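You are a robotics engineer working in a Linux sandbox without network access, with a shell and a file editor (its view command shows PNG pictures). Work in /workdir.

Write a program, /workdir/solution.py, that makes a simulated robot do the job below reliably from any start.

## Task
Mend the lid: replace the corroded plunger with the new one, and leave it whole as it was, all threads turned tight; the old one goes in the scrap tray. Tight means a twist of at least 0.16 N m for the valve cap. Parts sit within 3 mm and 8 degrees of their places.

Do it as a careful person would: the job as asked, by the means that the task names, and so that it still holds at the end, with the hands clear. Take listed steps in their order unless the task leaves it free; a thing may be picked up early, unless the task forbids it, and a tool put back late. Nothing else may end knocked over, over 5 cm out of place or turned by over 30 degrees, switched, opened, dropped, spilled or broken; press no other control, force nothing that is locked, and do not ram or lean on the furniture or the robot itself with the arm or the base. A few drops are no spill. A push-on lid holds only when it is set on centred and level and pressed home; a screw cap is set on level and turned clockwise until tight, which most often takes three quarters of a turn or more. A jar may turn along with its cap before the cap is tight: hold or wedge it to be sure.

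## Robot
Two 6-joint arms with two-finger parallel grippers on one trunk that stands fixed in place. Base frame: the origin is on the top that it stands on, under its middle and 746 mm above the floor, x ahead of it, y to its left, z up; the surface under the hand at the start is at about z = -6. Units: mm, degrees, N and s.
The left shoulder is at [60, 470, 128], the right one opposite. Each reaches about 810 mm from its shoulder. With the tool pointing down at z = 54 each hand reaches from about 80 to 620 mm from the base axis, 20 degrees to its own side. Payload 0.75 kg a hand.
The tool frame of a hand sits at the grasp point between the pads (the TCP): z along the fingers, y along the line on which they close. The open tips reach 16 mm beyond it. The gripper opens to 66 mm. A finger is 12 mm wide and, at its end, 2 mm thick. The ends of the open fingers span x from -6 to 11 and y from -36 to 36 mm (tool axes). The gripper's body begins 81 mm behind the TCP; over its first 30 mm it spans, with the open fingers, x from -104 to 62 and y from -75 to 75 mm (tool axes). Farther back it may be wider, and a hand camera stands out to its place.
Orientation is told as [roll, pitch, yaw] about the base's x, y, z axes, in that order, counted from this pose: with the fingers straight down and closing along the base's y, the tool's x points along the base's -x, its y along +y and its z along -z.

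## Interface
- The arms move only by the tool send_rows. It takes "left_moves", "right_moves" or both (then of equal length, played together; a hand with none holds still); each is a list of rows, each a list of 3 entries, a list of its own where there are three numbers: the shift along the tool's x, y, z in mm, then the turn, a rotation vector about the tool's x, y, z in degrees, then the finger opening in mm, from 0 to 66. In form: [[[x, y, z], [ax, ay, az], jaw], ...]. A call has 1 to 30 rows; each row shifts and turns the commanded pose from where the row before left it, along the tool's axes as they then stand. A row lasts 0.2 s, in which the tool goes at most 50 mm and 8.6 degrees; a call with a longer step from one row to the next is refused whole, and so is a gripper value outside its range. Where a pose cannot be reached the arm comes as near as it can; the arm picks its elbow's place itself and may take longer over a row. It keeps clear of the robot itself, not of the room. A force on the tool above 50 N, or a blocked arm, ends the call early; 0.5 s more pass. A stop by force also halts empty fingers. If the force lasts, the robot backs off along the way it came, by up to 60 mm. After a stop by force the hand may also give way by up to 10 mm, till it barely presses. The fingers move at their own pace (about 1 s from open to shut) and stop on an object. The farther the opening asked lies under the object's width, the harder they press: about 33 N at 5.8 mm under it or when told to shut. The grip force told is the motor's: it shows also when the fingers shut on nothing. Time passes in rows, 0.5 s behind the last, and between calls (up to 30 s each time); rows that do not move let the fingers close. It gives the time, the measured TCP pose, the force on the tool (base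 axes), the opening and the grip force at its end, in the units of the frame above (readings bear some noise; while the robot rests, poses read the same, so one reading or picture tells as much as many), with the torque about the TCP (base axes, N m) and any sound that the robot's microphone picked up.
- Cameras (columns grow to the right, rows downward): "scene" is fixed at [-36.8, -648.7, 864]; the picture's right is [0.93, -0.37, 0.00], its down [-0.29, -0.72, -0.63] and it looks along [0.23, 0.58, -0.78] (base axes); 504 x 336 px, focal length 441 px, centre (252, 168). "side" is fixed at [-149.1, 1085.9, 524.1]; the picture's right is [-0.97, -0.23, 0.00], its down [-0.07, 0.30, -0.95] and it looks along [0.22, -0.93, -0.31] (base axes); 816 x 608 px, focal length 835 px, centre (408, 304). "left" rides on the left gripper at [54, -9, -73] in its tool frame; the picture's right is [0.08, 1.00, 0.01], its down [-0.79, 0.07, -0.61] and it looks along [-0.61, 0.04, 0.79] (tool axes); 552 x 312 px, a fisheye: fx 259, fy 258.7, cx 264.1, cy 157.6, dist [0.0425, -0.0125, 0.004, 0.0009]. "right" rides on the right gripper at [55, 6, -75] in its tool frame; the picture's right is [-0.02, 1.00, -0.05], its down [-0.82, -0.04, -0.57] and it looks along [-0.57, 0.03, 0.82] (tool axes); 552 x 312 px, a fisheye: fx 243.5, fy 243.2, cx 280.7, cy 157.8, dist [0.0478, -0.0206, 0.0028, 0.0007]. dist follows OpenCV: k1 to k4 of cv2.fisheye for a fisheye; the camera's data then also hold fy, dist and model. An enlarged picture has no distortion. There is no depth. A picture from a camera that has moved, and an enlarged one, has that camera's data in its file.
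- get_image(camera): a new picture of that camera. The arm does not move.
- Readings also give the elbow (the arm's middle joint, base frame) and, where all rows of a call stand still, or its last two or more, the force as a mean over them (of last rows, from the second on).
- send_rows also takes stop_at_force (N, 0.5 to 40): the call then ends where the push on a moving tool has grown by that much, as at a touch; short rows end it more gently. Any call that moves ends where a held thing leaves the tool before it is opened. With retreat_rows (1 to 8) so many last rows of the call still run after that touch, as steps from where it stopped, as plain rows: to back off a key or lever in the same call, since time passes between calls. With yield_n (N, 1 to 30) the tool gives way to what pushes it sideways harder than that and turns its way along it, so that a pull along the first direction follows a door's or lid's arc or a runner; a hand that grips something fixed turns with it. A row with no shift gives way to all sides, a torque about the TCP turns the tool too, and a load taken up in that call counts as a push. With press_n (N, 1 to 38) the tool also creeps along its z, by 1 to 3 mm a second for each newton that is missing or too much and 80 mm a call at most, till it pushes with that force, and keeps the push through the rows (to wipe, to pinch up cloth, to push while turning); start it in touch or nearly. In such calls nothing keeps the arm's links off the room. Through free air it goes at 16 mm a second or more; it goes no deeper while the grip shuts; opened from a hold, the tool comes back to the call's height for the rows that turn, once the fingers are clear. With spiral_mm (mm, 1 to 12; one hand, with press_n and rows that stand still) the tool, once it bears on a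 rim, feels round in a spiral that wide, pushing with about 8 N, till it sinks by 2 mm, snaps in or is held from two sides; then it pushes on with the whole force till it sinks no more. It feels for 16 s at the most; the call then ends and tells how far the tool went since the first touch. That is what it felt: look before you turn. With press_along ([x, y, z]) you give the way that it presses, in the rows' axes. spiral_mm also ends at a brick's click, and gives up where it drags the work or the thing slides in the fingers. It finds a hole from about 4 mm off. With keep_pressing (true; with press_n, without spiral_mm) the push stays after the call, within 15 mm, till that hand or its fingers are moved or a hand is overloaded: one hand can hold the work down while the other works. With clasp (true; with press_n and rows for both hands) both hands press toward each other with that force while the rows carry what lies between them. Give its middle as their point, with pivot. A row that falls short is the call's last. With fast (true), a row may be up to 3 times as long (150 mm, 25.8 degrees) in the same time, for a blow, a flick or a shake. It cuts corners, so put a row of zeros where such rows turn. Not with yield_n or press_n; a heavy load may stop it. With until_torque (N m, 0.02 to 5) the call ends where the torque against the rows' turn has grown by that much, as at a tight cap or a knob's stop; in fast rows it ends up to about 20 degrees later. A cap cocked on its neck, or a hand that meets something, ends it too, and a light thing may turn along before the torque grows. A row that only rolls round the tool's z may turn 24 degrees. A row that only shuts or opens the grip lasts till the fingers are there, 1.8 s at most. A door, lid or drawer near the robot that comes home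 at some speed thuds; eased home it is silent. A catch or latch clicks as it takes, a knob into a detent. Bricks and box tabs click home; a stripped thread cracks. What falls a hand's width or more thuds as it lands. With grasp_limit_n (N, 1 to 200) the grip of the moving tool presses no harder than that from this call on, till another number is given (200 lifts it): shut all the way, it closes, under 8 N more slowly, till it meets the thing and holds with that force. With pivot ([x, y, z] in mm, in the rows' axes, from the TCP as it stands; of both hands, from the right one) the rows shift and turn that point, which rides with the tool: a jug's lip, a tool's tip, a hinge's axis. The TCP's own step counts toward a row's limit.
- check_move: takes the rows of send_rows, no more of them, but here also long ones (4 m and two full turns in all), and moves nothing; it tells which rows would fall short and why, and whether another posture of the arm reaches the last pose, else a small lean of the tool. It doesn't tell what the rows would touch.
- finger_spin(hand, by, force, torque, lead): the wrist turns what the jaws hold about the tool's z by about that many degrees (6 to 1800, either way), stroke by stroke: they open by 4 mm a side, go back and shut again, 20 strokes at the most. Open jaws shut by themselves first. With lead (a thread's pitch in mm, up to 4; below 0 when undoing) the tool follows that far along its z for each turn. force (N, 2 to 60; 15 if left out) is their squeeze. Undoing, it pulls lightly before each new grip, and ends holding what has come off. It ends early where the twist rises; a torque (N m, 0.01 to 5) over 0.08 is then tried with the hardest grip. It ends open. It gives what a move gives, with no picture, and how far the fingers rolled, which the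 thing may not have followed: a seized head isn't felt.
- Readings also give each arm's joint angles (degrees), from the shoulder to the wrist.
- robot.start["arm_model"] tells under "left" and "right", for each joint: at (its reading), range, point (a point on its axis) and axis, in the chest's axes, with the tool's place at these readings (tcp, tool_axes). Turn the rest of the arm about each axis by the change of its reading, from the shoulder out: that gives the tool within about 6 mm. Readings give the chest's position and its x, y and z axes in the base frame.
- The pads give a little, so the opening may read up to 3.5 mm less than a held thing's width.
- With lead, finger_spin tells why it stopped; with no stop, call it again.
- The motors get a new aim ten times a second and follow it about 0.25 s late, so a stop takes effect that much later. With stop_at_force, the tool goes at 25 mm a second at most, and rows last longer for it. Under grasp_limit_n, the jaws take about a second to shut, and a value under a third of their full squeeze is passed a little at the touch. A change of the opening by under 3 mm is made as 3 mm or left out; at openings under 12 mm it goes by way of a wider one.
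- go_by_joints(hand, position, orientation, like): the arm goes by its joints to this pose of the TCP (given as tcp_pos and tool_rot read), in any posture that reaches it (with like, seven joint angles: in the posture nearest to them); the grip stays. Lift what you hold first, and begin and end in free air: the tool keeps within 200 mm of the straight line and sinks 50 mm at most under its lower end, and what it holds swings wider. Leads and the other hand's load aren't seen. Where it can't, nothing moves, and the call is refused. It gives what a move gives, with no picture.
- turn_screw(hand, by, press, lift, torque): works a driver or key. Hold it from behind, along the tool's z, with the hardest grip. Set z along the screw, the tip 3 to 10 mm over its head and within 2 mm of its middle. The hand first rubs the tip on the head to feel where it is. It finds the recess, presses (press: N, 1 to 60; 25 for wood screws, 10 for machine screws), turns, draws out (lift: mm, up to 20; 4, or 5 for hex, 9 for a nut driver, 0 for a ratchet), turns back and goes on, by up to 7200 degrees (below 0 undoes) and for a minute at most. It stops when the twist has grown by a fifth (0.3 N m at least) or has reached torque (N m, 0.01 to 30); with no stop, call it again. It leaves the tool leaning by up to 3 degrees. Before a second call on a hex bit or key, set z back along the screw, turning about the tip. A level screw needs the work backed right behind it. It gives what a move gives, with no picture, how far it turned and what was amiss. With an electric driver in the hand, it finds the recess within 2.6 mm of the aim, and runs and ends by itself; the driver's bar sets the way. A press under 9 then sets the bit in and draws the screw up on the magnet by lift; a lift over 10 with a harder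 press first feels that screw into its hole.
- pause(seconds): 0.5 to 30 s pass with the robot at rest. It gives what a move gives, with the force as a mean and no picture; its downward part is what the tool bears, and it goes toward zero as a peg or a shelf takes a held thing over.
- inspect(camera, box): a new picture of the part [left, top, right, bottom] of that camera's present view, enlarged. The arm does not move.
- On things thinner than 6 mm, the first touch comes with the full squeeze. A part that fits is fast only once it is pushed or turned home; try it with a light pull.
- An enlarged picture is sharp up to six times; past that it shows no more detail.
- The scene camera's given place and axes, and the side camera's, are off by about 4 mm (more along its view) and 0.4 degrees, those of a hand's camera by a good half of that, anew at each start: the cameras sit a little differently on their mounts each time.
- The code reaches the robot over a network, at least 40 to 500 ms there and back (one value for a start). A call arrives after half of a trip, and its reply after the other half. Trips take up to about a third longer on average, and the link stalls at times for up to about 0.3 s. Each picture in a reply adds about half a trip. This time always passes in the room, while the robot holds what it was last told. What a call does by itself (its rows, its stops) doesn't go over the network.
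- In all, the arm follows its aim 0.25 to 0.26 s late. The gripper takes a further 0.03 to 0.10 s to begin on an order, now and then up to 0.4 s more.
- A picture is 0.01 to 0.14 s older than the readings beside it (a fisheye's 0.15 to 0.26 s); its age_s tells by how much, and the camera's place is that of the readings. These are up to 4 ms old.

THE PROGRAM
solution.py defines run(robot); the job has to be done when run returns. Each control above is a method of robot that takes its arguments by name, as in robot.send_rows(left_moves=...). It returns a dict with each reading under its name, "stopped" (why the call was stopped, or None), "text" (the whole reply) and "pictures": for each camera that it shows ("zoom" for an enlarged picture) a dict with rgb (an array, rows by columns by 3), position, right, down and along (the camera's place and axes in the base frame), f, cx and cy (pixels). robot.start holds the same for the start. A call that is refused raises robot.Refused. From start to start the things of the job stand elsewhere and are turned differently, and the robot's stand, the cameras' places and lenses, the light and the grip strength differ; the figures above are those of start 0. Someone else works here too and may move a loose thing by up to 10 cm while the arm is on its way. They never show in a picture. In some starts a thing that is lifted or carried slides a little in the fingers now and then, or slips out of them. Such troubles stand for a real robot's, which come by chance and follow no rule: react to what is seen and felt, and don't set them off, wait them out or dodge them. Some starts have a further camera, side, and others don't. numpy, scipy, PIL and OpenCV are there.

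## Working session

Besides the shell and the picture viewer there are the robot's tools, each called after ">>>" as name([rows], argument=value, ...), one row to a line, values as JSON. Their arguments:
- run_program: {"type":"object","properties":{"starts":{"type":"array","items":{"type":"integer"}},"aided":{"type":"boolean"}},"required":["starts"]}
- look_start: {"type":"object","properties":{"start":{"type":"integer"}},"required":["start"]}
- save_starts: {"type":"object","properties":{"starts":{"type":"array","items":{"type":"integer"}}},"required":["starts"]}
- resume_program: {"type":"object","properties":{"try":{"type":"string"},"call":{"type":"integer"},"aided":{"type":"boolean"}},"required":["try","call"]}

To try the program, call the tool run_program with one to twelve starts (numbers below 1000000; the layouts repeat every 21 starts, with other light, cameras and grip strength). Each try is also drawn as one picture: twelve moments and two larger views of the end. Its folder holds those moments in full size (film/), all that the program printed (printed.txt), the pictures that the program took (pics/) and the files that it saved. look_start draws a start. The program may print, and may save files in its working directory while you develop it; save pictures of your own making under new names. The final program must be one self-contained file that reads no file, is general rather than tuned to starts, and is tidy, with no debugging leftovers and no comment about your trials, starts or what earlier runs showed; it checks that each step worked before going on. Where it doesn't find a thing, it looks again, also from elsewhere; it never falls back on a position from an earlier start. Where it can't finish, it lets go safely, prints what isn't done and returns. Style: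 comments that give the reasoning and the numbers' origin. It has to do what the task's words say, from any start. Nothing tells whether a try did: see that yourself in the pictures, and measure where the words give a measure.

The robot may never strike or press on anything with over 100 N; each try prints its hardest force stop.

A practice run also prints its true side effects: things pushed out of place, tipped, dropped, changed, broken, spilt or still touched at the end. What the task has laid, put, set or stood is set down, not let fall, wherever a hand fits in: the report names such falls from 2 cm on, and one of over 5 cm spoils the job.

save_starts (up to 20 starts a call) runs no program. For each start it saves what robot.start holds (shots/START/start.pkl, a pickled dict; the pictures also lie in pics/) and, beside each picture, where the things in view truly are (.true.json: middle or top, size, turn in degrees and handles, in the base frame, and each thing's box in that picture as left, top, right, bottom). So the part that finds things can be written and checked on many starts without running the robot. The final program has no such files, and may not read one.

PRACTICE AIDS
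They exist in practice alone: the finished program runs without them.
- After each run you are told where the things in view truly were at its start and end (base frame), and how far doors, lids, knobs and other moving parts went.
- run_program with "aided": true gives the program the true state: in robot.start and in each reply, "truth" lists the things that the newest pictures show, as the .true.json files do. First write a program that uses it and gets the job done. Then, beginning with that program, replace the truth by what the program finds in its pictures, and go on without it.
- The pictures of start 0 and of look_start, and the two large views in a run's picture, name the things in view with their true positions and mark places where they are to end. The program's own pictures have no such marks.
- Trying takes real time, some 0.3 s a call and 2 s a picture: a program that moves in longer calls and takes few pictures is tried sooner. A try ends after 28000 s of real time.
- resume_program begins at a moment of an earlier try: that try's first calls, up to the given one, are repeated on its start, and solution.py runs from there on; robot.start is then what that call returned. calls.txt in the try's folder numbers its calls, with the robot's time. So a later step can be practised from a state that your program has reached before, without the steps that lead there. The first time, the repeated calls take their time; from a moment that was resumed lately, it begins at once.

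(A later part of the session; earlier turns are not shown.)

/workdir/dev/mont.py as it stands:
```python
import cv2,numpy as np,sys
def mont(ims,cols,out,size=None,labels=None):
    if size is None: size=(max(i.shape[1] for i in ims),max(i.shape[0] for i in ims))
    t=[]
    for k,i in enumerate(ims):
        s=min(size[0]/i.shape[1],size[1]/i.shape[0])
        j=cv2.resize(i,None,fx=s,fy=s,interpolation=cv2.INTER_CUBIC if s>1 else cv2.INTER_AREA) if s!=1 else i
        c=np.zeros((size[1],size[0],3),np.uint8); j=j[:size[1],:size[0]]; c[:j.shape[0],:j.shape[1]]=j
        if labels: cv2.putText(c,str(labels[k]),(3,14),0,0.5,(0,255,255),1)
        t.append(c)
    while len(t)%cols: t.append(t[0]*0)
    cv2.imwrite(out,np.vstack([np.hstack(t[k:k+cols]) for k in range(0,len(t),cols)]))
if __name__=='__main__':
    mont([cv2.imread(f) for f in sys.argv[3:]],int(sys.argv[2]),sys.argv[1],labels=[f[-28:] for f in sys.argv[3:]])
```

View /workdir/dev/a.png

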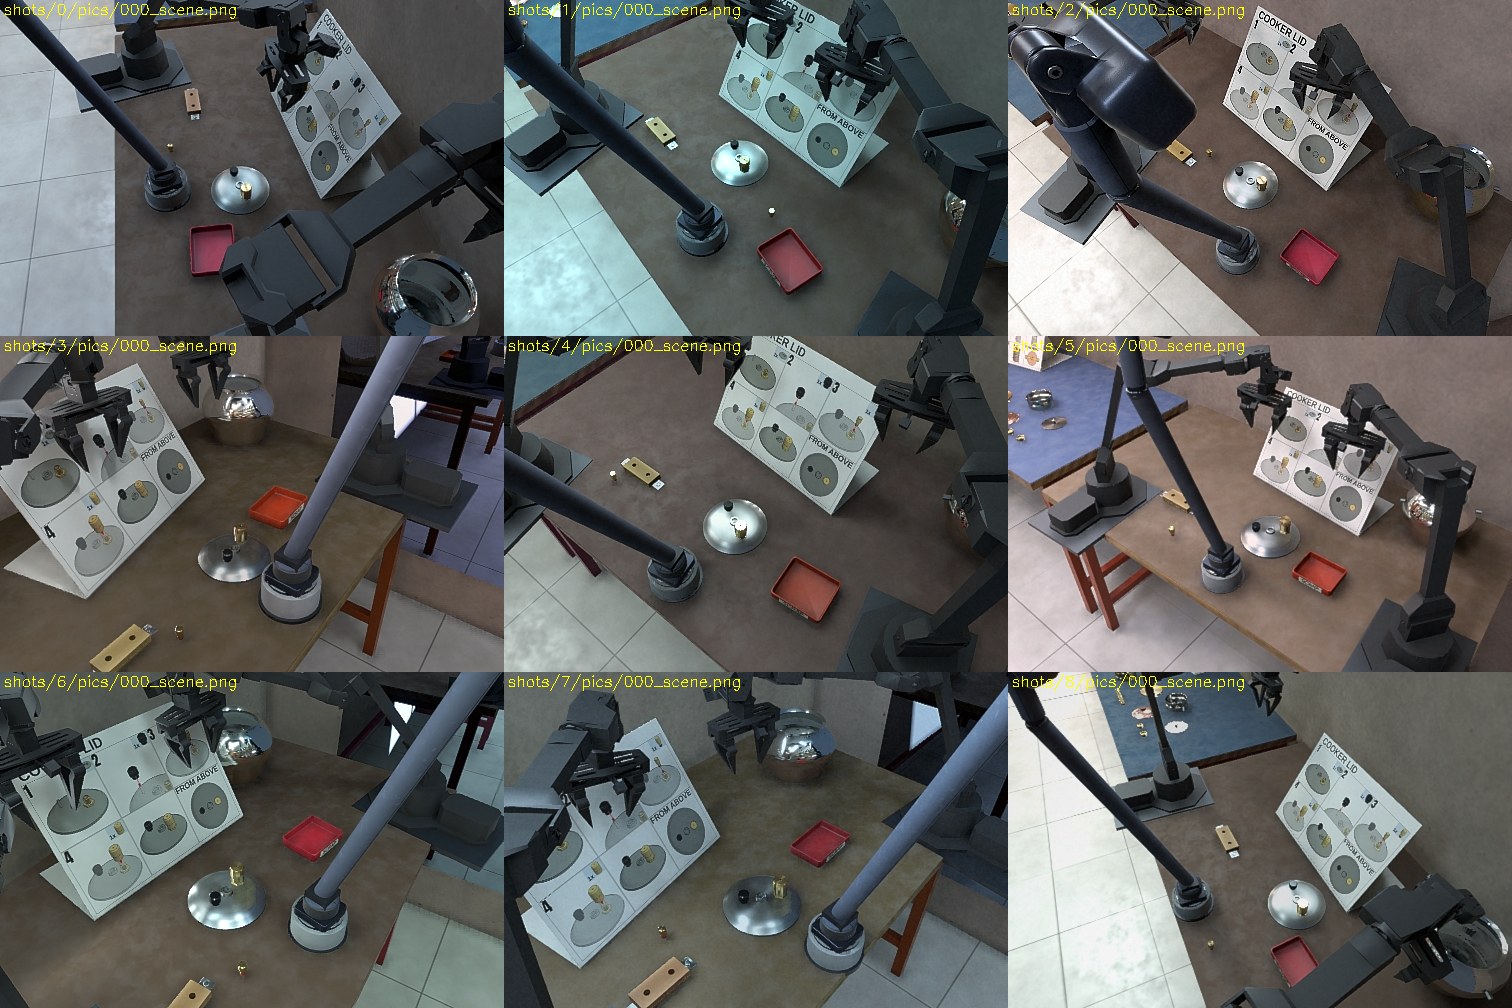

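View /workdir/dev/b.png

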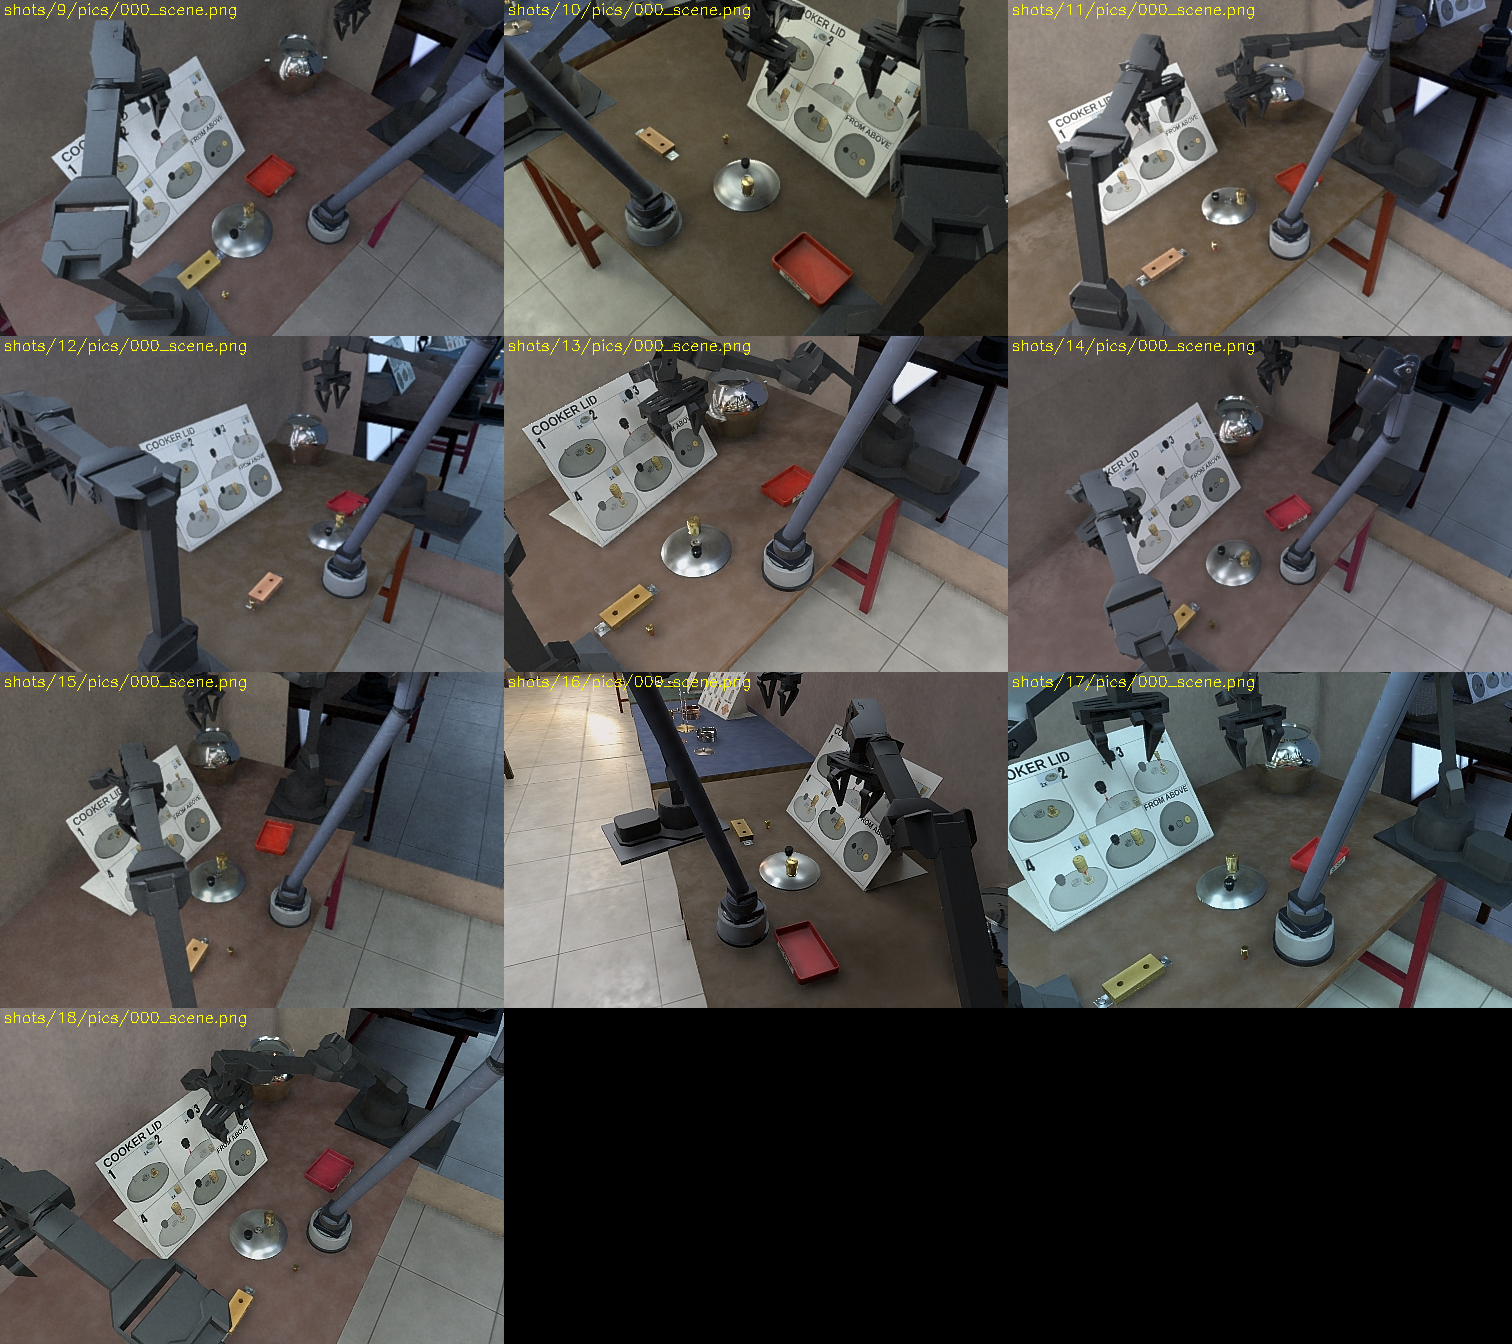

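```bash
cd /workdir; cat > solution.py <<'E'
import numpy as np
def proj(p,X):
    d=np.array(X,float)-p['position']; z=d@p['along']
    return p['cx']+p['f']*(d@p['right'])/z, p['cy']+p['f']*(d@p['down'])/z, p['f']/z
def run(robot):
    print(robot.start['truth'])
    print([a for a in dir(robot) if not a.startswith('_')])
    tr=robot.start['truth']
    th={t['name']:t for t in (tr['things'] if isinstance(tr,dict) else tr)}
    for cam in ('scene','side'):
        p=robot.start['pictures'].get(cam)
        if p is None: continue
        for n,r in (('lid leaflet',220),('aluminium cooker lid',85),('new plunger',60)):
            if n not in th: continue
            u,v,s=proj(p,th[n]['centre'])
            h,w=p['rgb'].shape[:2]
            try:
                o=robot.inspect(camera=cam,box=[int(max(0,u-r*s)),int(max(0,v-r*s*.7)),int(min(w,u+r*s)),int(min(h,v+r*s*.7))])
                print(n,o['text'],{k:(v if k!='rgb' else v.shape) for k,v in o['pictures']['zoom'].items()})
            except robot.Refused as e: print(e)
E
```

```text
(no output)
```

>>> run_program(starts=[0,12], aided=true)

```text
start 0: the program ran to its end; ended at 4 s after 6 calls; force stops 0; side effects: none; picture: runs/002_start0/film.png
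truly, at the start (base frame, mm): aluminium cooker lid middle [164.0, -56.0, 12.0], turned -86.0 degrees; vent weight middle [162.0, -23.0, 27.0], turned -86.0 degrees; new plunger middle [41.0, 125.0, 6.0], turned -52.0 degrees; valve cap middle [167.0, -90.0, 33.0], turned -86.0 degrees; scrap top [50.0, -191.0, -2.0], turned -105.0 degrees; lid leaflet middle [440.0, 33.0, 118.0], turned -95.0 degrees; lidless cooker pot middle [359.0, -479.0, 77.0], turned -134.0 degrees; scrap tray middle [50.0, -191.0, 5.0], turned -105.0 degrees
truly, at the end (base frame, mm): aluminium cooker lid middle [164.0, -56.0, 12.0], turned -86.0 degrees; vent weight middle [162.0, -23.0, 27.0], turned -86.0 degrees; new plunger middle [41.0, 125.0, 6.0], turned -52.0 degrees; valve cap middle [167.0, -90.0, 33.0], turned -86.0 degrees; scrap top [50.0, -191.0, -2.0], turned -105.0 degrees; lid leaflet middle [440.0, 33.0, 118.0], turned -95.0 degrees; lidless cooker pot middle [359.0, -479.0, 77.0], turned -134.0 degrees; scrap tray middle [50.0, -191.0, 5.0], turned -105.0 degrees
w': -86.0, 'tilt': 0, 'foot_top_z': [17.0, 48.0]}, {'name': 'scrap', 'top': [50.0, -191.0, -2.0], 'size': [106.0, 90.0], 'yaw': -105.0}, {'name': 'lid leaflet', 'centre': [440.0, 33.0, 118.0], 'size': [393.0, 180.0, 248.0], 'yaw': -95.0, 'tilt': 0, 'foot_top_z': [-6.0, 242.0]}, {'name': 'lidless cooker pot', 'centre': [359.0, -479.0, 77.0], 'size': [207.0, 187.0, 167.0], 'yaw': -134.0, 'tilt': 0, 'foot_top_z': [-6.0, 161.0]}, {'name': 'scrap tray', 'centre': [50.0, -191.0, 5.0], 'size': [112.0, 97.0, 22.0], 'yaw': -105.0, 'tilt': 0, 'foot_top_z': [-6.0, 16.0]}]
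['Refused', 'start']
lid leaflet 2.69 times; it has an f, cx and cy of its own {'position': array([ -36.8, -648.7,  864. ]), 'right': array([ 0.9304, -0.3665,  0.    ]), 'down': array([-0.2855, -0.7246, -0.6272]), 'along': array([ 0.2299,  0.5836, -0.7788]), 'f': 1185.0, 'cx': 42.3, 'cy': 346.8, 'age_s': 0.022, 'rgb': (336, 504, 3)}
aluminium cooker lid 6.86 times; it has an f, cx and cy of its own {'position': array([ -36.8, -648.7,  864. ]), 'right': array([ 0.9304, -0.3665,  0.    ]), 'down': array([-0.2855, -0.7246, -0.6272]), 'along': array([ 0.2299,  0.5836, -0.7788]), 'f': 3023.1, 'cx': 344.6, 'cy': 34.3, 'age_s': 0.041, 'rgb': (336, 504, 3)}
new plunger 10.50 times; it has an f, cx and cy of its own {'position': array([ -36.8, -648.7,  864. ]), 'right': array([ 0.9304, -0.3665,  0.    ]), 'down': array([-0.2855, -0.7246, -0.6272]), 'along': array([ 0.2299,  0.5836, -0.7788]), 'f': 4629.0, 'cx': 1118.2, 'cy': 357.0, 'age_s': 0.024, 'rgb': (336, 504, 3)}
lid leaflet 2.73 times; it has an f, cx and cy of its own {'position': array([-149.1, 1085.9,  524.1]), 'right': array([-0.9733, -0.2294,  0.    ]), 'down': array([-0.0714,  0.3028, -0.9504]), 'along': array([ 0.218 , -0.925 , -0.3111]), 'f': 2279.4, 'cx': 1026.1, 'cy': 259.0, 'age_s': 0.016, 'rgb': (608, 816, 3)}
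aluminium cooker lid 7.35 times; it has an f, cx and cy of its own {'position': array([-149.1, 1085.9,  524.1]), 'right': array([-0.9733, -0.2294,  0.    ]), 'down': array([-0.0714,  0.3028, -0.9504]), 'along': array([ 0.218 , -0.925 , -0.3111]), 'f': 6140.1, 'cx': 617.5, 'cy': -258.4, 'age_s': 0.022, 'rgb': (608, 816, 3)}
new plunger 8.87 times; it has an f, cx and cy of its own {'position': array([-149.1, 1085.9,  524.1]), 'right': array([-0.9733, -0.2294,  0.    ]), 'down': array([-0.0714,  0.3028, -0.9504]), 'along': array([ 0.218 , -0.925 , -0.3111]), 'f': 7408.2, 'cx': 168.5, 'cy': -964.3, 'age_s': 0.045, 'rgb': (608, 816, 3)}

start 12: the program ran to its end; ended at 1 s after 6 calls; force stops 0; side effects: none; picture: runs/002_start12/film.png
truly, at the start (base frame, mm): aluminium cooker lid middle [125.0, -152.0, 16.0], turned -85.0 degrees; vent weight middle [122.0, -117.0, 31.0], turned -85.0 degrees; new plunger middle [108.0, 214.0, 12.0], turned -92.0 degrees; valve cap middle [128.0, -188.0, 37.0], turned -85.0 degrees; scrap top [179.0, -324.0, 0.0], turned -94.0 degrees; lidless cooker pot middle [506.0, -524.0, 77.0], turned -69.0 degrees; scrap tray middle [179.0, -324.0, 7.0], turned -94.0 degrees; lid leaflet middle [483.0, -40.0, 134.0], turned -87.0 degrees
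truly, at the end (base frame, mm): aluminium cooker lid middle [125.0, -152.0, 16.0], turned -85.0 degrees; vent weight middle [122.0, -117.0, 31.0], turned -85.0 degrees; new plunger middle [108.0, 214.0, 12.0], turned -92.0 degrees; valve cap middle [128.0, -188.0, 37.0], turned -85.0 degrees; scrap top [179.0, -324.0, 0.0], turned -94.0 degrees; lidless cooker pot middle [506.0, -524.0, 77.0], turned -69.0 degrees; scrap tray middle [179.0, -324.0, 7.0], turned -94.0 degrees; lid leaflet middle [483.0, -40.0, 134.0], turned -87.0 degrees
32.0], 'yaw': -85.0, 'tilt': 0, 'foot_top_z': [21.0, 54.0]}, {'name': 'scrap', 'top': [179.0, -324.0, 0.0], 'size': [112.0, 82.0], 'yaw': -94.0}, {'name': 'lidless cooker pot', 'centre': [506.0, -524.0, 77.0], 'size': [223.0, 202.0, 162.0], 'yaw': -69.0, 'tilt': 0, 'foot_top_z': [-3.0, 158.0]}, {'name': 'scrap tray', 'centre': [179.0, -324.0, 7.0], 'size': [118.0, 88.0, 20.0], 'yaw': -94.0, 'tilt': 0, 'foot_top_z': [-3.0, 17.0]}, {'name': 'lid leaflet', 'centre': [483.0, -40.0, 134.0], 'size': [434.0, 199.0, 274.0], 'yaw': -87.0, 'tilt': 0, 'foot_top_z': [-3.0, 271.0]}]
['Refused', 'start']
lid leaflet 3.26 times; it has an f, cx and cy of its own {'position': array([-325.1,  705. ,  667.4]), 'right': array([-0.7462, -0.6657,  0.    ]), 'down': array([-0.3454,  0.3872, -0.8549]), 'along': array([ 0.5691, -0.6379, -0.5189]), 'f': 1310.4, 'cx': 369.4, 'cy': 290.3, 'age_s': 0.051, 'rgb': (336, 504, 3)}
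aluminium cooker lid 8.00 times; it has an f, cx and cy of its own {'position': array([-325.1,  705. ,  667.4]), 'right': array([-0.7462, -0.6657,  0.    ]), 'down': array([-0.3454,  0.3872, -0.8549]), 'along': array([ 0.5691, -0.6379, -0.5189]), 'f': 3213.5, 'cx': -404.0, 'cy': -24.0, 'age_s': 0.037, 'rgb': (336, 504, 3)}
new plunger 8.84 times; it has an f, cx and cy of its own {'position': array([-325.1,  705. ,  667.4]), 'right': array([-0.7462, -0.6657,  0.    ]), 'down': array([-0.3454,  0.3872, -0.8549]), 'along': array([ 0.5691, -0.6379, -0.5189]), 'f': 3551.8, 'cx': 243.2, 'cy': -698.5, 'age_s': 0.023, 'rgb': (336, 504, 3)}
lid leaflet 2.33 times; it has an f, cx and cy of its own {'position': array([158.1, 960.5, 391.7]), 'right': array([-0.9995, -0.0325,  0.    ]), 'down': array([-0.0081,  0.2492, -0.9684]), 'along': array([ 0.0315, -0.9679, -0.2493]), 'f': 1947.3, 'cx': 951.2, 'cy': 309.8, 'age_s': 0.022, 'rgb': (608, 816, 3)}
aluminium cooker lid 6.69 times; it has an f, cx and cy of its own {'position': array([158.1, 960.5, 391.7]), 'right': array([-0.9995, -0.0325,  0.    ]), 'down': array([-0.0081,  0.2492, -0.9684]), 'along': array([ 0.0315, -0.9679, -0.2493]), 'f': 5586.5, 'cx': 80.3, 'cy': -107.3, 'age_s': 0.051, 'rgb': (608, 816, 3)}
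new plunger 6.63 times; it has an f, cx and cy of its own {'position': array([158.1, 960.5, 391.7]), 'right': array([-0.9995, -0.0325,  0.    ]), 'down': array([-0.0081,  0.2492, -0.9684]), 'along': array([ 0.0315, -0.9679, -0.2493]), 'f': 5541.1, 'cx': -92.9, 'cy': -930.0, 'age_s': 0.034, 'rgb': (608, 816, 3)}
```

```bash
cd /workdir; ls -R runs/002_start0; cat runs/002_start0/calls.txt; python3 dev/mont.py dev/a.png 2 $(ls runs/002_start0/pics/*zoom*.png | tail -3)  $(ls runs/002_start12/pics/*zoom*.png | tail -3); python3 dev/mont.py dev/b.png 3 $(ls runs/002_start0/pics/*zoom*.png | head -3)  $(ls runs/002_start12/pics/*zoom*.png | head -3)
```

```text
runs/002_start0:
calls.txt
film
film.png
pics
printed.txt
solution.py

runs/002_start0/film:
00_0s.png
01_0s.png
02_0s.png
03_0s.png
04_0s.png
05_0s.png
06_4s.png
07_4s.png
08_4s.png
09_4s.png
10_4s.png
11_4s.png

runs/002_start0/pics:
000_left.json
000_left.png
000_right.json
000_right.png
000_scene.json
000_scene.png
000_side.json
000_side.png
001_zoom.json
001_zoom.png
002_zoom.json
002_zoom.png
003_zoom.json
003_zoom.png
004_zoom.json
004_zoom.png
005_zoom.json
005_zoom.png
006_zoom.json
006_zoom.png
1 0.2 s inspect
2 0.9 s inspect
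3 1.5 s inspect
4 2.2 s inspect
5 2.8 s inspect
6 3.5 s inspect
```

View /workdir/dev/a.png

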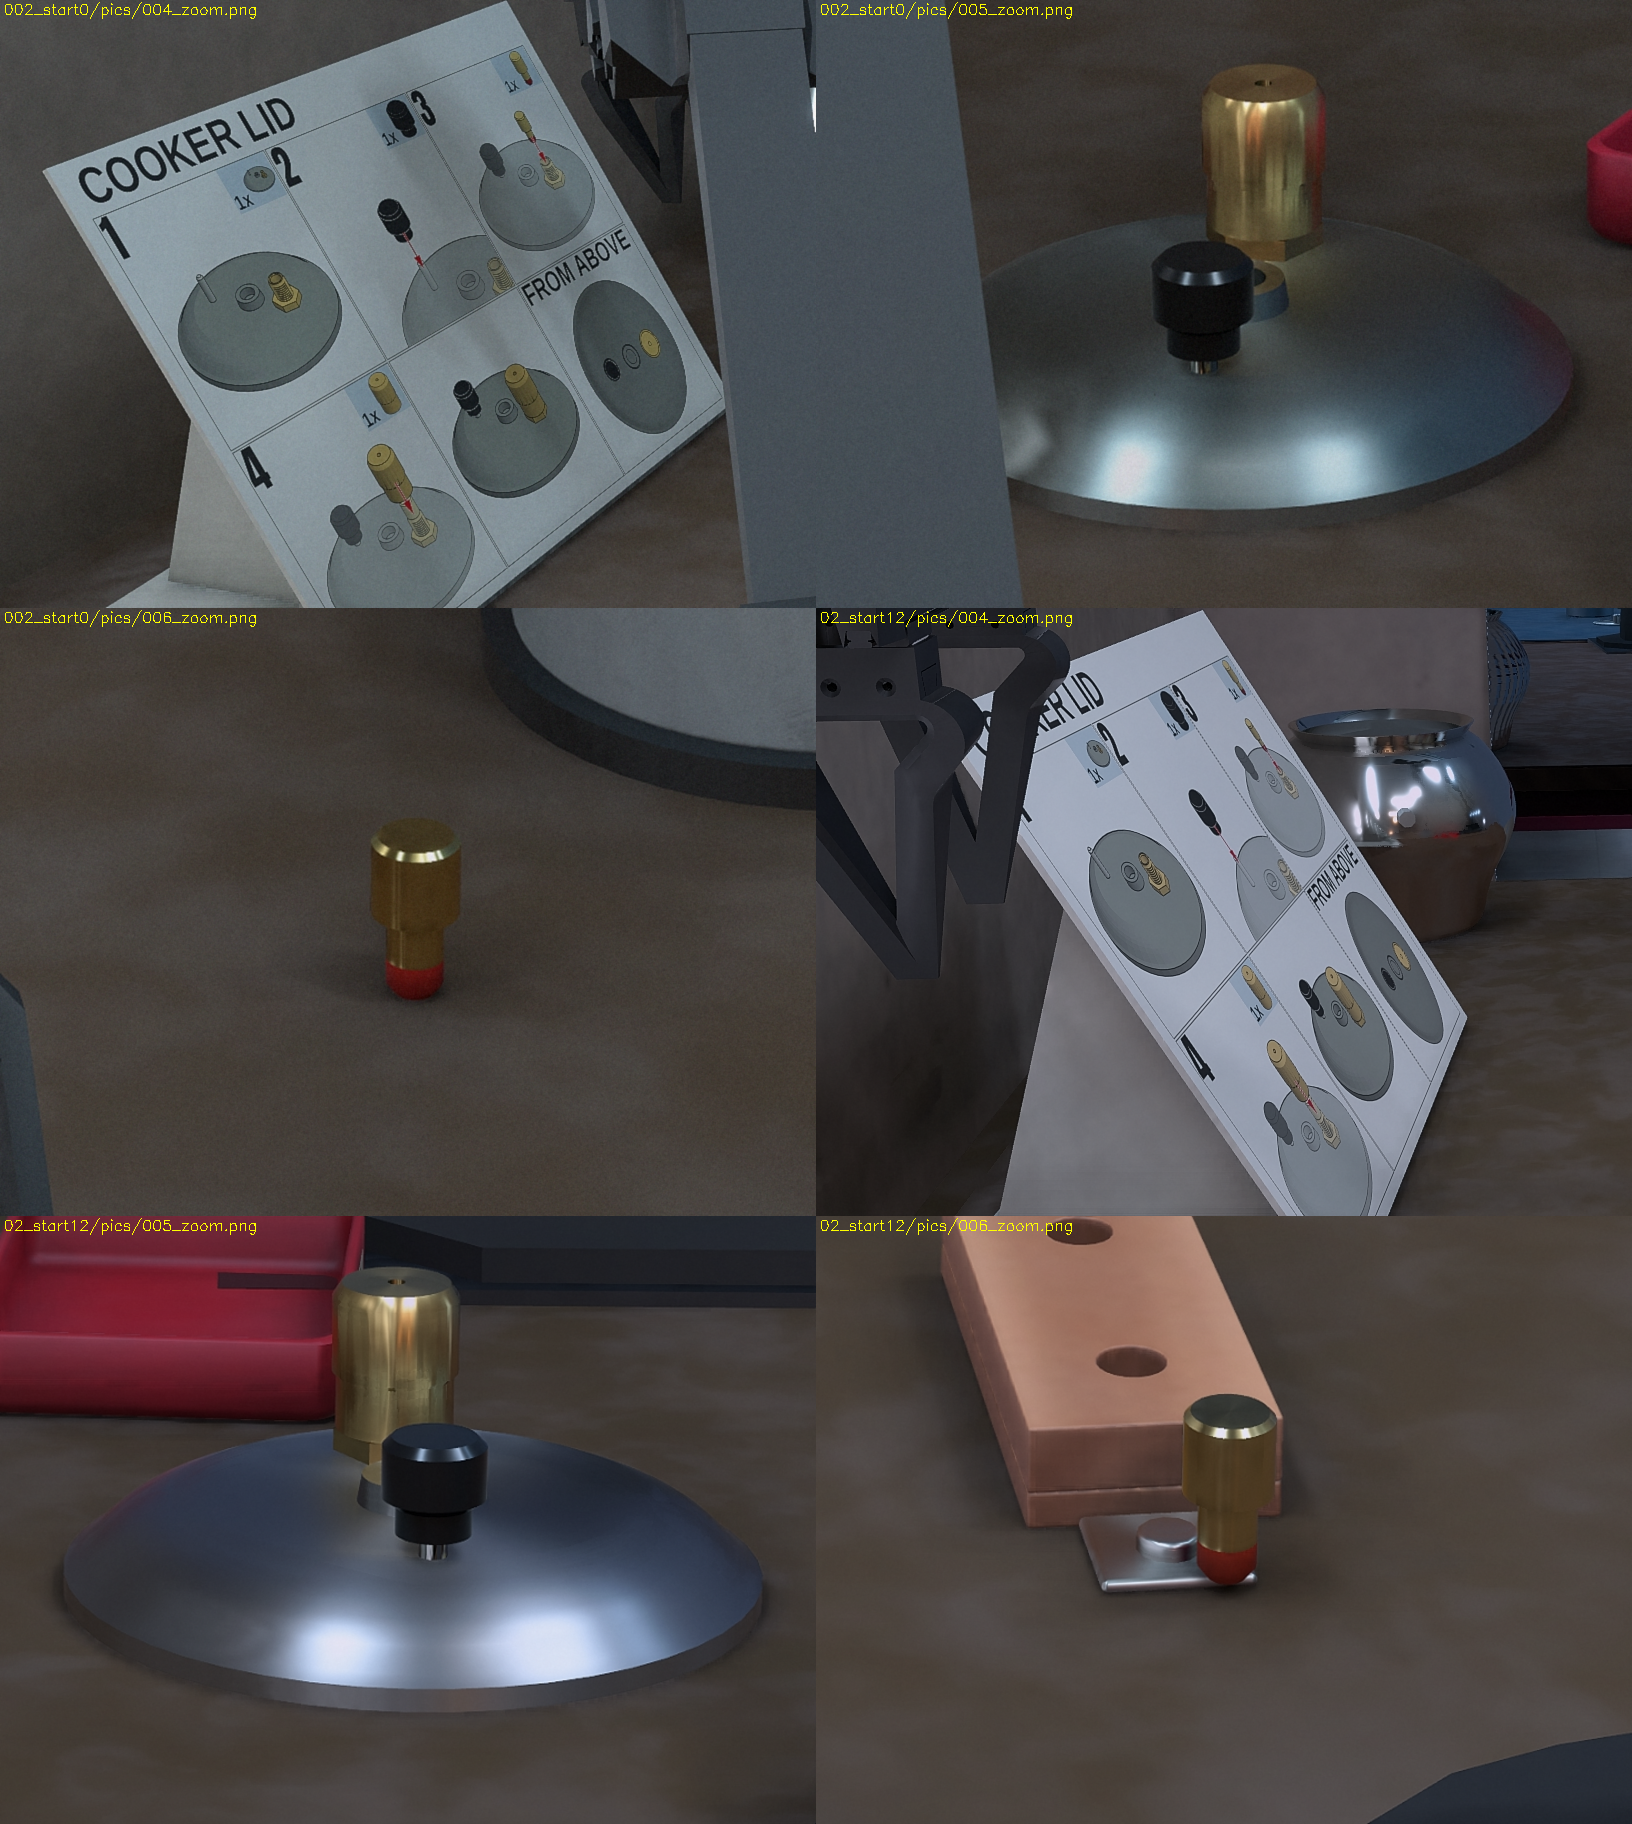

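View /workdir/dev/b.png

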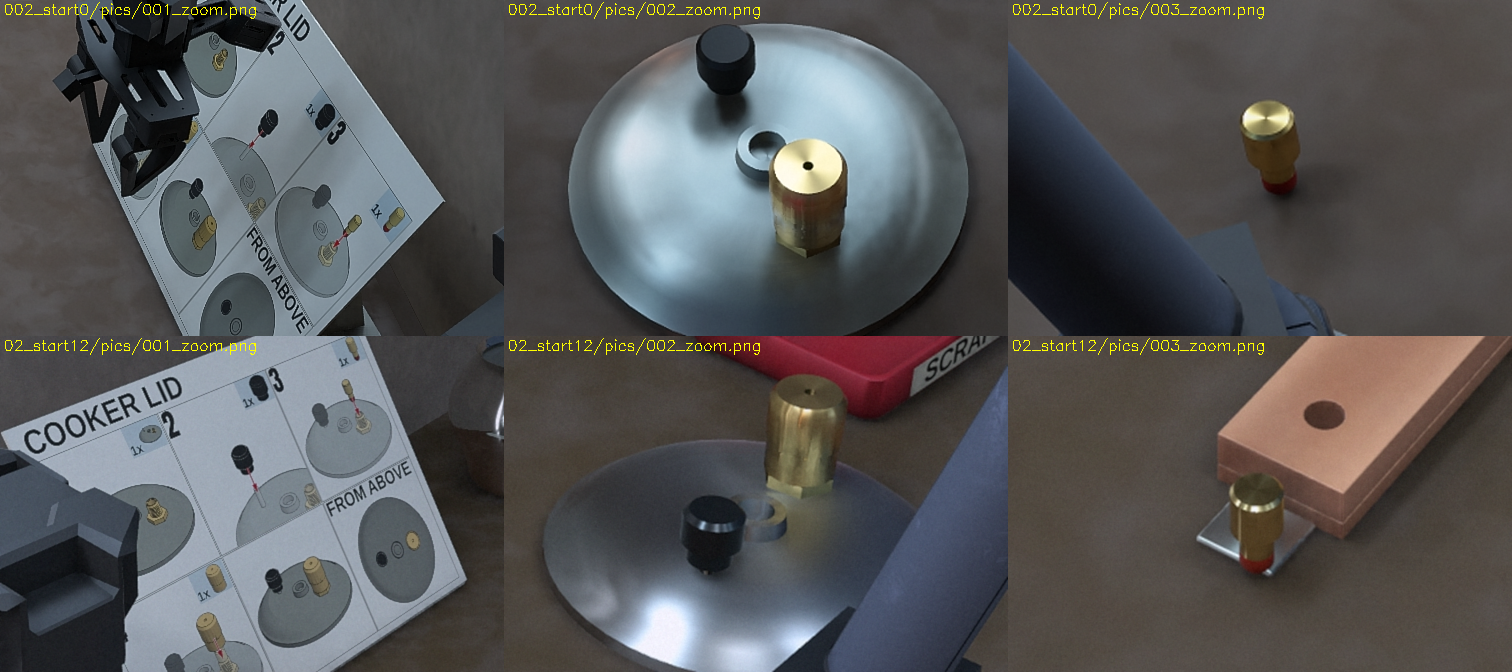

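>>> save_starts(starts=[21,22,23,24,29,30,33,42,43,50,51,54,1008,1009,1010,1011,1012,1013,1014,1015])

```text
shots/21: start.pkl, pics/000_scene.true.json, pics/000_right.true.json, pics/000_left.true.json, pics/000_side.true.json
shots/22: start.pkl, pics/000_scene.true.json, pics/000_right.true.json, pics/000_left.true.json, pics/000_side.true.json
shots/23: start.pkl, pics/000_scene.true.json, pics/000_right.true.json, pics/000_left.true.json, pics/000_side.true.json
shots/24: start.pkl, pics/000_scene.true.json, pics/000_right.true.json, pics/000_left.true.json, pics/000_side.true.json
shots/29: start.pkl, pics/000_scene.true.json, pics/000_right.true.json, pics/000_left.true.json, pics/000_side.true.json
shots/30: start.pkl, pics/000_scene.true.json, pics/000_right.true.json, pics/000_left.true.json, pics/000_side.true.json
shots/33: start.pkl, pics/000_scene.true.json, pics/000_right.true.json, pics/000_left.true.json, pics/000_side.true.json
shots/42: start.pkl, pics/000_scene.true.json, pics/000_right.true.json, pics/000_left.true.json, pics/000_side.true.json
shots/43: start.pkl, pics/000_scene.true.json, pics/000_right.true.json, pics/000_left.true.json, pics/000_side.true.json
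shots/50: start.pkl, pics/000_scene.true.json, pics/000_right.true.json, pics/000_left.true.json, pics/000_side.true.json
shots/51: start.pkl, pics/000_scene.true.json, pics/000_right.true.json, pics/000_left.true.json, pics/000_side.true.json
shots/54: start.pkl, pics/000_scene.true.json, pics/000_right.true.json, pics/000_left.true.json, pics/000_side.true.json
shots/1008: start.pkl, pics/000_scene.true.json, pics/000_right.true.json, pics/000_left.true.json, pics/000_side.true.json
shots/1009: start.pkl, pics/000_scene.true.json, pics/000_right.true.json, pics/000_left.true.json, pics/000_side.true.json
shots/1010: start.pkl, pics/000_scene.true.json, pics/000_right.true.json, pics/000_left.true.json, pics/000_side.true.json
shots/1011: start.pkl, pics/000_scene.true.json, pics/000_right.true.json, pics/000_left.true.json, pics/000_side.true.json
shots/1012: start.pkl, pics/000_scene.true.json, pics/000_right.true.json, pics/000_left.true.json, pics/000_side.true.json
shots/1013: start.pkl, pics/000_scene.true.json, pics/000_right.true.json, pics/000_left.true.json, pics/000_side.true.json
shots/1014: start.pkl, pics/000_scene.true.json, pics/000_right.true.json, pics/000_left.true.json, pics/000_side.true.json
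shots/1015: start.pkl, pics/000_scene.true.json, pics/000_right.true.json, pics/000_left.true.json, pics/000_side.true.json
```

```bash
cd /workdir; cat > dev/lst.py <<'E'
import pickle,json,glob,numpy as np,os
def truth(i):
    th={}
    for f in glob.glob(f'shots/{i}/pics/*.true.json'):
        for t in json.load(open(f))['things']: th[t['name']]=t
    return th
if __name__=='__main__':
  for i in sorted(map(int,os.listdir('shots')),key=lambda i:(i%21,i)):
    if not os.path.exists(f'shots/{i}/start.pkl'): continue
    s=pickle.load(open(f'shots/{i}/start.pkl','rb'))
    th=truth(i)
    g=lambda n:[int(v) for v in th[n].get('centre',th[n].get('top'))] if n in th else None
    print(i%21,i,'side' in s['pictures'],np.round(s['pictures']['scene']['position']).astype(int).tolist(),s['pictures']['scene']['rgb'].shape[:2],s['pictures']['left']['rgb'].shape[:2],'lid',g('aluminium cooker lid'),th['aluminium cooker lid']['size'][0],'cap',g('valve cap'),'pl',g('new plunger'),th.get('new plunger',{}).get('tilt'),'tray',g('scrap'),'leaf',g('lid leaflet'),[n for n in th if n not in('aluminium cooker lid','valve cap','new plunger','scrap','scrap tray','lid leaflet','vent weight','lidless cooker pot')])
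E
python3 dev/lst.py
```

```text
0 0 True [-37, -649, 864] (336, 504) (312, 552) lid [164, -56, 12] 141.0 cap [167, -90, 33] pl [41, 125, 6] 0 tray [50, -191, -2] leaf [440, 33, 118] []
0 21 True [-5, 466, 844] (336, 504) (312, 552) lid [164, -56, 12] 141.0 cap [167, -90, 33] pl [41, 125, 6] 0 tray [50, -191, -2] leaf [440, 33, 118] []
0 42 True [57, 534, 794] (336, 504) (312, 552) lid [164, -56, 12] 141.0 cap [167, -90, 33] pl [41, 125, 6] 0 tray [50, -191, -2] leaf [440, 33, 118] []
0 1008 True [-383, -444, 677] (336, 504) (312, 552) lid [164, -56, 12] 141.0 cap [167, -90, 33] pl [42, 125, 6] 0 tray [50, -191, -2] leaf [440, 32, 118] []
1 1 True [-258, -343, 785] (336, 504) (312, 552) lid [200, 57, 10] 140.0 cap [182, 28, 30] pl [126, -93, 4] 0 tray [58, -186, -5] leaf [415, 24, 129] []
1 22 True [-242, -477, 703] (336, 504) (312, 552) lid [200, 57, 10] 140.0 cap [182, 28, 30] pl [126, -93, 4] 0 tray [58, -186, -5] leaf [415, 24, 129] []
1 43 True [-416, -441, 576] (336, 504) (312, 552) lid [200, 57, 10] 140.0 cap [182, 28, 30] pl [126, -93, 4] 0 tray [58, -186, -5] leaf [415, 24, 129] []
1 1009 True [-275, -430, 718] (336, 504) (312, 552) lid [200, 57, 10] 140.0 cap [182, 28, 30] pl [126, -93, 4] 0 tray [58, -186, -5] leaf [415, 24, 129] []
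2 2 True [-255, -189, 861] (336, 504) (312, 552) lid [190, 63, 14] 154.0 cap [186, 26, 37] pl [223, 215, 7] 0 tray [67, -163, -3] leaf [438, 39, 135] []
2 23 True [-362, -201, 812] (336, 504) (312, 552) lid [190, 63, 14] 154.0 cap [186, 26, 37] pl [223, 215, 7] 0 tray [67, -163, -3] leaf [438, 39, 135] []
2 1010 True [-502, -518, 937] (336, 504) (312, 552) lid [190, 63, 14] 154.0 cap [186, 26, 37] pl [223, 215, 7] 0 tray [67, -163, -3] leaf [438, 39, 135] []
3 3 True [-283, 472, 570] (336, 504) (312, 552) lid [145, -26, 12] 139.0 cap [155, -58, 32] pl [91, 174, 6] 0 tray [167, -206, -2] leaf [426, 29, 129] []
3 24 True [-220, 322, 752] (336, 504) (312, 552) lid [145, -26, 12] 139.0 cap [155, -58, 32] pl [91, 174, 6] 0 tray [167, -206, -2] leaf [426, 29, 129] []
3 1011 True [-210, 378, 719] (336, 504) (312, 552) lid [145, -26, 12] 139.0 cap [155, -58, 32] pl [91, 174, 6] 0 tray [167, -206, -2] leaf [426, 29, 129] []
4 4 True [-248, -319, 812] (336, 504) (312, 552) lid [165, -47, 16] 144.0 cap [144, -75, 37] pl [145, 274, 10] 0 tray [97, -249, 1] leaf [440, -62, 124] []
4 1012 True [-214, -538, 673] (336, 504) (312, 552) lid [165, -47, 16] 144.0 cap [144, -75, 37] pl [145, 274, 10] 0 tray [97, -249, 1] leaf [440, -63, 124] []
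5 5 True [-579, -509, 889] (336, 504) (312, 552) lid [185, -20, 20] 162.0 cap [209, -51, 45] pl [37, 203, 13] 0 tray [137, -199, 3] leaf [447, -33, 126] []
5 1013 True [-198, 553, 1078] (336, 504) (312, 552) lid [185, -20, 20] 162.0 cap [209, -51, 45] pl [37, 203, 13] 0 tray [137, -199, 3] leaf [447, -33, 126] []
6 6 True [-285, 480, 676] (336, 504) (312, 552) lid [172, 63, 20] 153.0 cap [179, 27, 43] pl [34, 163, 13] 0 tray [156, -190, 4] leaf [420, 64, 133] []
6 1014 True [-148, -371, 856] (336, 504) (312, 552) lid [172, 63, 20] 153.0 cap [179, 27, 43] pl [34, 163, 13] 0 tray [156, -189, 4] leaf [420, 64, 133] ['corroded plunger']
7 7 True [-285, 439, 709] (336, 504) (312, 552) lid [164, 31, 21] 158.0 cap [148, -4, 44] pl [228, 222, 14] 0 tray [205, -185, 4] leaf [416, 195, 132] []
7 1015 True [-123, -423, 806] (336, 504) (312, 552) lid [164, 31, 21] 158.0 cap [148, -4, 44] pl [228, 222, 14] 0 tray [205, -185, 4] leaf [416, 195, 132] []
8 8 True [-35, -591, 869] (336, 504) (312, 552) lid [257, -102, 15] 154.0 cap [253, -139, 39] pl [8, -142, 9] 0 tray [185, -261, -1] leaf None []
8 29 True [-219, -507, 771] (336, 504) (312, 552) lid [257, -102, 15] 154.0 cap [253, -139, 39] pl [9, -142, 9] 0 tray [185, -261, -1] leaf None []
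8 50 True [-300, -625, 780] (336, 504) (312, 552) lid [257, -102, 15] 154.0 cap [253, -139, 39] pl [8, -142, 9] 0 tray [185, -261, -1] leaf None []
9 9 True [-255, 460, 846] (336, 504) (312, 552) lid [132, 182, 18] 161.0 cap [146, 146, 41] pl [14, 322, 11] 0 tray [217, 10, 0] leaf [387, 245, 137] []
9 30 True [-128, -691, 841] (336, 504) (312, 552) lid [132, 182, 18] 161.0 cap [146, 146, 41] pl [14, 322, 11] 0 tray [217, 10, 0] leaf [387, 245, 137] []
9 51 True [-243, 364, 918] (336, 504) (312, 552) lid [132, 182, 18] 161.0 cap [146, 146, 41] pl [14, 322, 11] 0 tray [217, 10, 0] leaf [387, 245, 137] []
10 10 True [-250, -515, 780] (336, 504) (312, 552) lid [199, -66, 19] 144.0 cap [176, -92, 40] pl [256, 59, 12] 0 tray [133, -298, 4] leaf [455, -88, 122] []
11 11 True [-527, 613, 885] (336, 504) (312, 552) lid [213, 19, 13] 151.0 cap [187, -6, 35] pl [115, 149, 6] 0 tray [148, -198, -3] leaf [502, 103, 127] []
12 12 True [-325, 705, 667] (336, 504) (312, 552) lid [125, -152, 16] 147.0 cap [128, -188, 37] pl [108, 214, 12] 0 tray [179, -324, 0] leaf [483, -40, 134] []
12 33 True [-243, -460, 957] (336, 504) (312, 552) lid [125, -152, 16] 147.0 cap [128, -188, 37] pl [108, 214, 12] 0 tray [179, -324, 0] leaf None []
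12 54 True [-236, -400, 946] (336, 504) (312, 552) lid [125, -152, 16] 147.0 cap [128, -188, 37] pl [108, 214, 12] 0 tray [179, -324, 0] leaf [483, -40, 134] []
13 13 True [-371, 490, 743] (336, 504) (312, 552) lid [179, 93, 11] 151.0 cap [208, 71, 33] pl [85, 287, 5] 0 tray [166, -203, -5] leaf [457, 42, 119] []
14 14 True [-335, 672, 1118] (336, 504) (312, 552) lid [164, 88, 16] 162.0 cap [126, 81, 40] pl [86, 285, 9] 0 tray [131, -157, -1] leaf [436, 54, 135] []
15 15 True [-123, 754, 920] (336, 504) (312, 552) lid [214, -45, 18] 160.0 cap [212, -83, 42] pl [101, 172, 11] 0 tray [106, -254, 0] leaf [418, -84, 122] []
16 16 True [-277, -494, 589] (336, 504) (312, 552) lid [199, 105, 13] 154.0 cap [180, 73, 37] pl [266, 307, 7] 0 tray [67, -126, -4] leaf [433, 138, 126] []
17 17 True [-434, 410, 588] (336, 504) (312, 552) lid [209, 17, 10] 146.0 cap [236, -5, 31] pl [30, 105, 4] 0 tray [169, -190, -5] leaf [435, 173, 124] []
18 18 True [-145, 572, 906] (336, 504) (312, 552) lid [145, 98, 12] 145.0 cap [136, 65, 33] pl [18, 136, 5] 0 tray [91, -180, -4] leaf [366, 78, 121] []
```

```bash
cd /workdir; python3 -c "
import sys; sys.path.insert(0,'dev')
from lst import truth
for k,v in truth(1014).items(): print(v)"
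cat > dev/base.py <<'E'
import numpy as np, cv2, pickle
from scipy.spatial.transform import Rotation as Rot
R0=np.diag([-1.,1,-1])
def rpy2R(r): return Rot.from_euler('xyz',r,degrees=True).as_matrix()@R0
def R2rpy(R): return Rot.from_matrix(R@R0).as_euler('xyz',degrees=True)
def rv(R): return Rot.from_matrix(R).as_rotvec(degrees=True)
def vr(v): return Rot.from_rotvec(v,degrees=True).as_matrix()
np.set_printoptions(precision=2,suppress=True,linewidth=200)
class Bot:
    def __init__(s,robot):
        s.r=robot; s.o=robot.start; s.log=[('start',{},robot.start)]
        s.jaw={h:66. if s.o[h+'_gripper_width']>60 else s.o[h+'_gripper_width'] for h in('left','right')}
    def call(s,n,**k):
        o=getattr(s.r,n)(**k)
        s.log.append((n,k,o))
        if 'left_tcp_pos' in o: s.o=o
        return o
    def pose(s,h): return np.array(s.o[h+'_tcp_pos']),rpy2R(s.o[h+'_tool_rot'])
    def rows(s,p0,Ra,p1,Rb,jaw,step=40,astep=8):
        w=rv(Ra.T@Rb); n=max(1,int(np.ceil(max(np.linalg.norm(p1-p0)/step,np.linalg.norm(w)/astep))))
        out=[];R=Ra
        for i in range(n):
            out.append([(R.T@(p1-p0)/n).tolist(),(w/n).tolist(),float(jaw)]); R=R@vr(w/n)
        return out
    def rel(s,h,p,R,step=40,**k):
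        p0,Ra=s.pose(h); rows=s.rows(p0,Ra,np.array(p,float),R,s.jaw[h],step)
        for i in range(0,len(rows),30): o=s.call('send_rows',**{h+'_moves':rows[i:i+30]},**k)
        return o
    def show(s,h,t=''):
        o=s.o; print(t,h,o['time'],o[h+'_tcp_pos'],o[h+'_tool_rot'],'F',o[h+'_contact_force'],o[h+'_moment'],'w',o[h+'_gripper_width'],o[h+'_grasp_force'],'q',o[h+'_joint angles'],o['stopped'])
    def save(s): pickle.dump(s.log,open('log.pkl','wb'))
def things(o): return {t['name']:t for t in o.get('truth',[])}
E
cat > dev/e1.py <<'E'
def run(robot):
    b=Bot(robot); h='left'
    try:
        b.show(h)
        o=b.call('send_rows',left_moves=[[[0,0,0],[0,0,0],66]]); print(o['text']); print(o.keys(),o['pictures'].keys())
        o=b.rel(h,[200,100,200],R0); b.show(h,'200,100,200'); print(o['text'])
        for i in range(3):
            b.call('send_rows',left_moves=[[[0,0,0],[0,0,0],66]]); b.show(h,'zero')
        for ax in range(3):
          for sg in (1,-1):
            for i in range(5):
                d=[0,0,0]; d[ax]=sg*1.5
                b.call('send_rows',left_moves=[[d,[0,0,0],66]]); b.show(h,str(d))
        print(b.call('check_move',left_moves=[[[0,0,100],[0,0,0],66]]))
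        print(b.call('check_move',left_moves=[[[0,-500,100],[0,0,0],66]]))
        print(b.call('pause',seconds=0.5)['text'])
    finally: b.save()
E
cat dev/base.py dev/e1.py > solution.py
```

```text
{'name': 'aluminium cooker lid', 'centre': [172.0, 63.0, 20.0], 'size': [153.0, 153.0, 41.0], 'yaw': -80.0, 'tilt': 0, 'foot_top_z': [0.0, 41.0], 'box': [13, -110, 149, 3]}
{'name': 'vent weight', 'centre': [166.0, 100.0, 36.0], 'size': [22.0, 22.0, 21.0], 'yaw': -80.0, 'tilt': 0, 'foot_top_z': [25.0, 47.0]}
{'name': 'new plunger', 'centre': [34.0, 163.0, 13.0], 'size': [14.0, 14.0, 28.0], 'yaw': 103.0, 'tilt': 0, 'foot_top_z': [0.0, 27.0]}
{'name': 'valve cap', 'centre': [179.0, 27.0, 43.0], 'size': [29.0, 29.0, 34.0], 'yaw': -172.0, 'tilt': 0, 'foot_top_z': [27.0, 60.0], 'box': [46, -74, 56, -66]}
{'name': 'corroded plunger', 'centre': [179.0, 27.0, 40.0], 'size': [14.0, 14.0, 28.0], 'yaw': -80.0, 'tilt': 0, 'foot_top_z': [26.0, 54.0]}
{'name': 'scrap', 'top': [156.0, -189.0, 4.0], 'size': [105.0, 85.0], 'yaw': -90.0}
{'name': 'lid leaflet', 'centre': [420.0, 64.0, 133.0], 'size': [421.0, 193.0, 266.0], 'yaw': -87.0, 'tilt': 0, 'foot_top_z': [0.0, 265.0], 'box': [-2, -4, 260, 351]}
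{'name': 'lidless cooker pot', 'centre': [490.0, -281.0, 78.0], 'size': [222.0, 201.0, 157.0], 'yaw': -27.0, 'tilt': 0, 'foot_top_z': [0.0, 156.0]}
{'name': 'scrap tray', 'centre': [156.0, -189.0, 11.0], 'size': [111.0, 91.0, 22.0], 'yaw': -90.0, 'tilt': 0, 'foot_top_z': [0.0, 22.0]}
```

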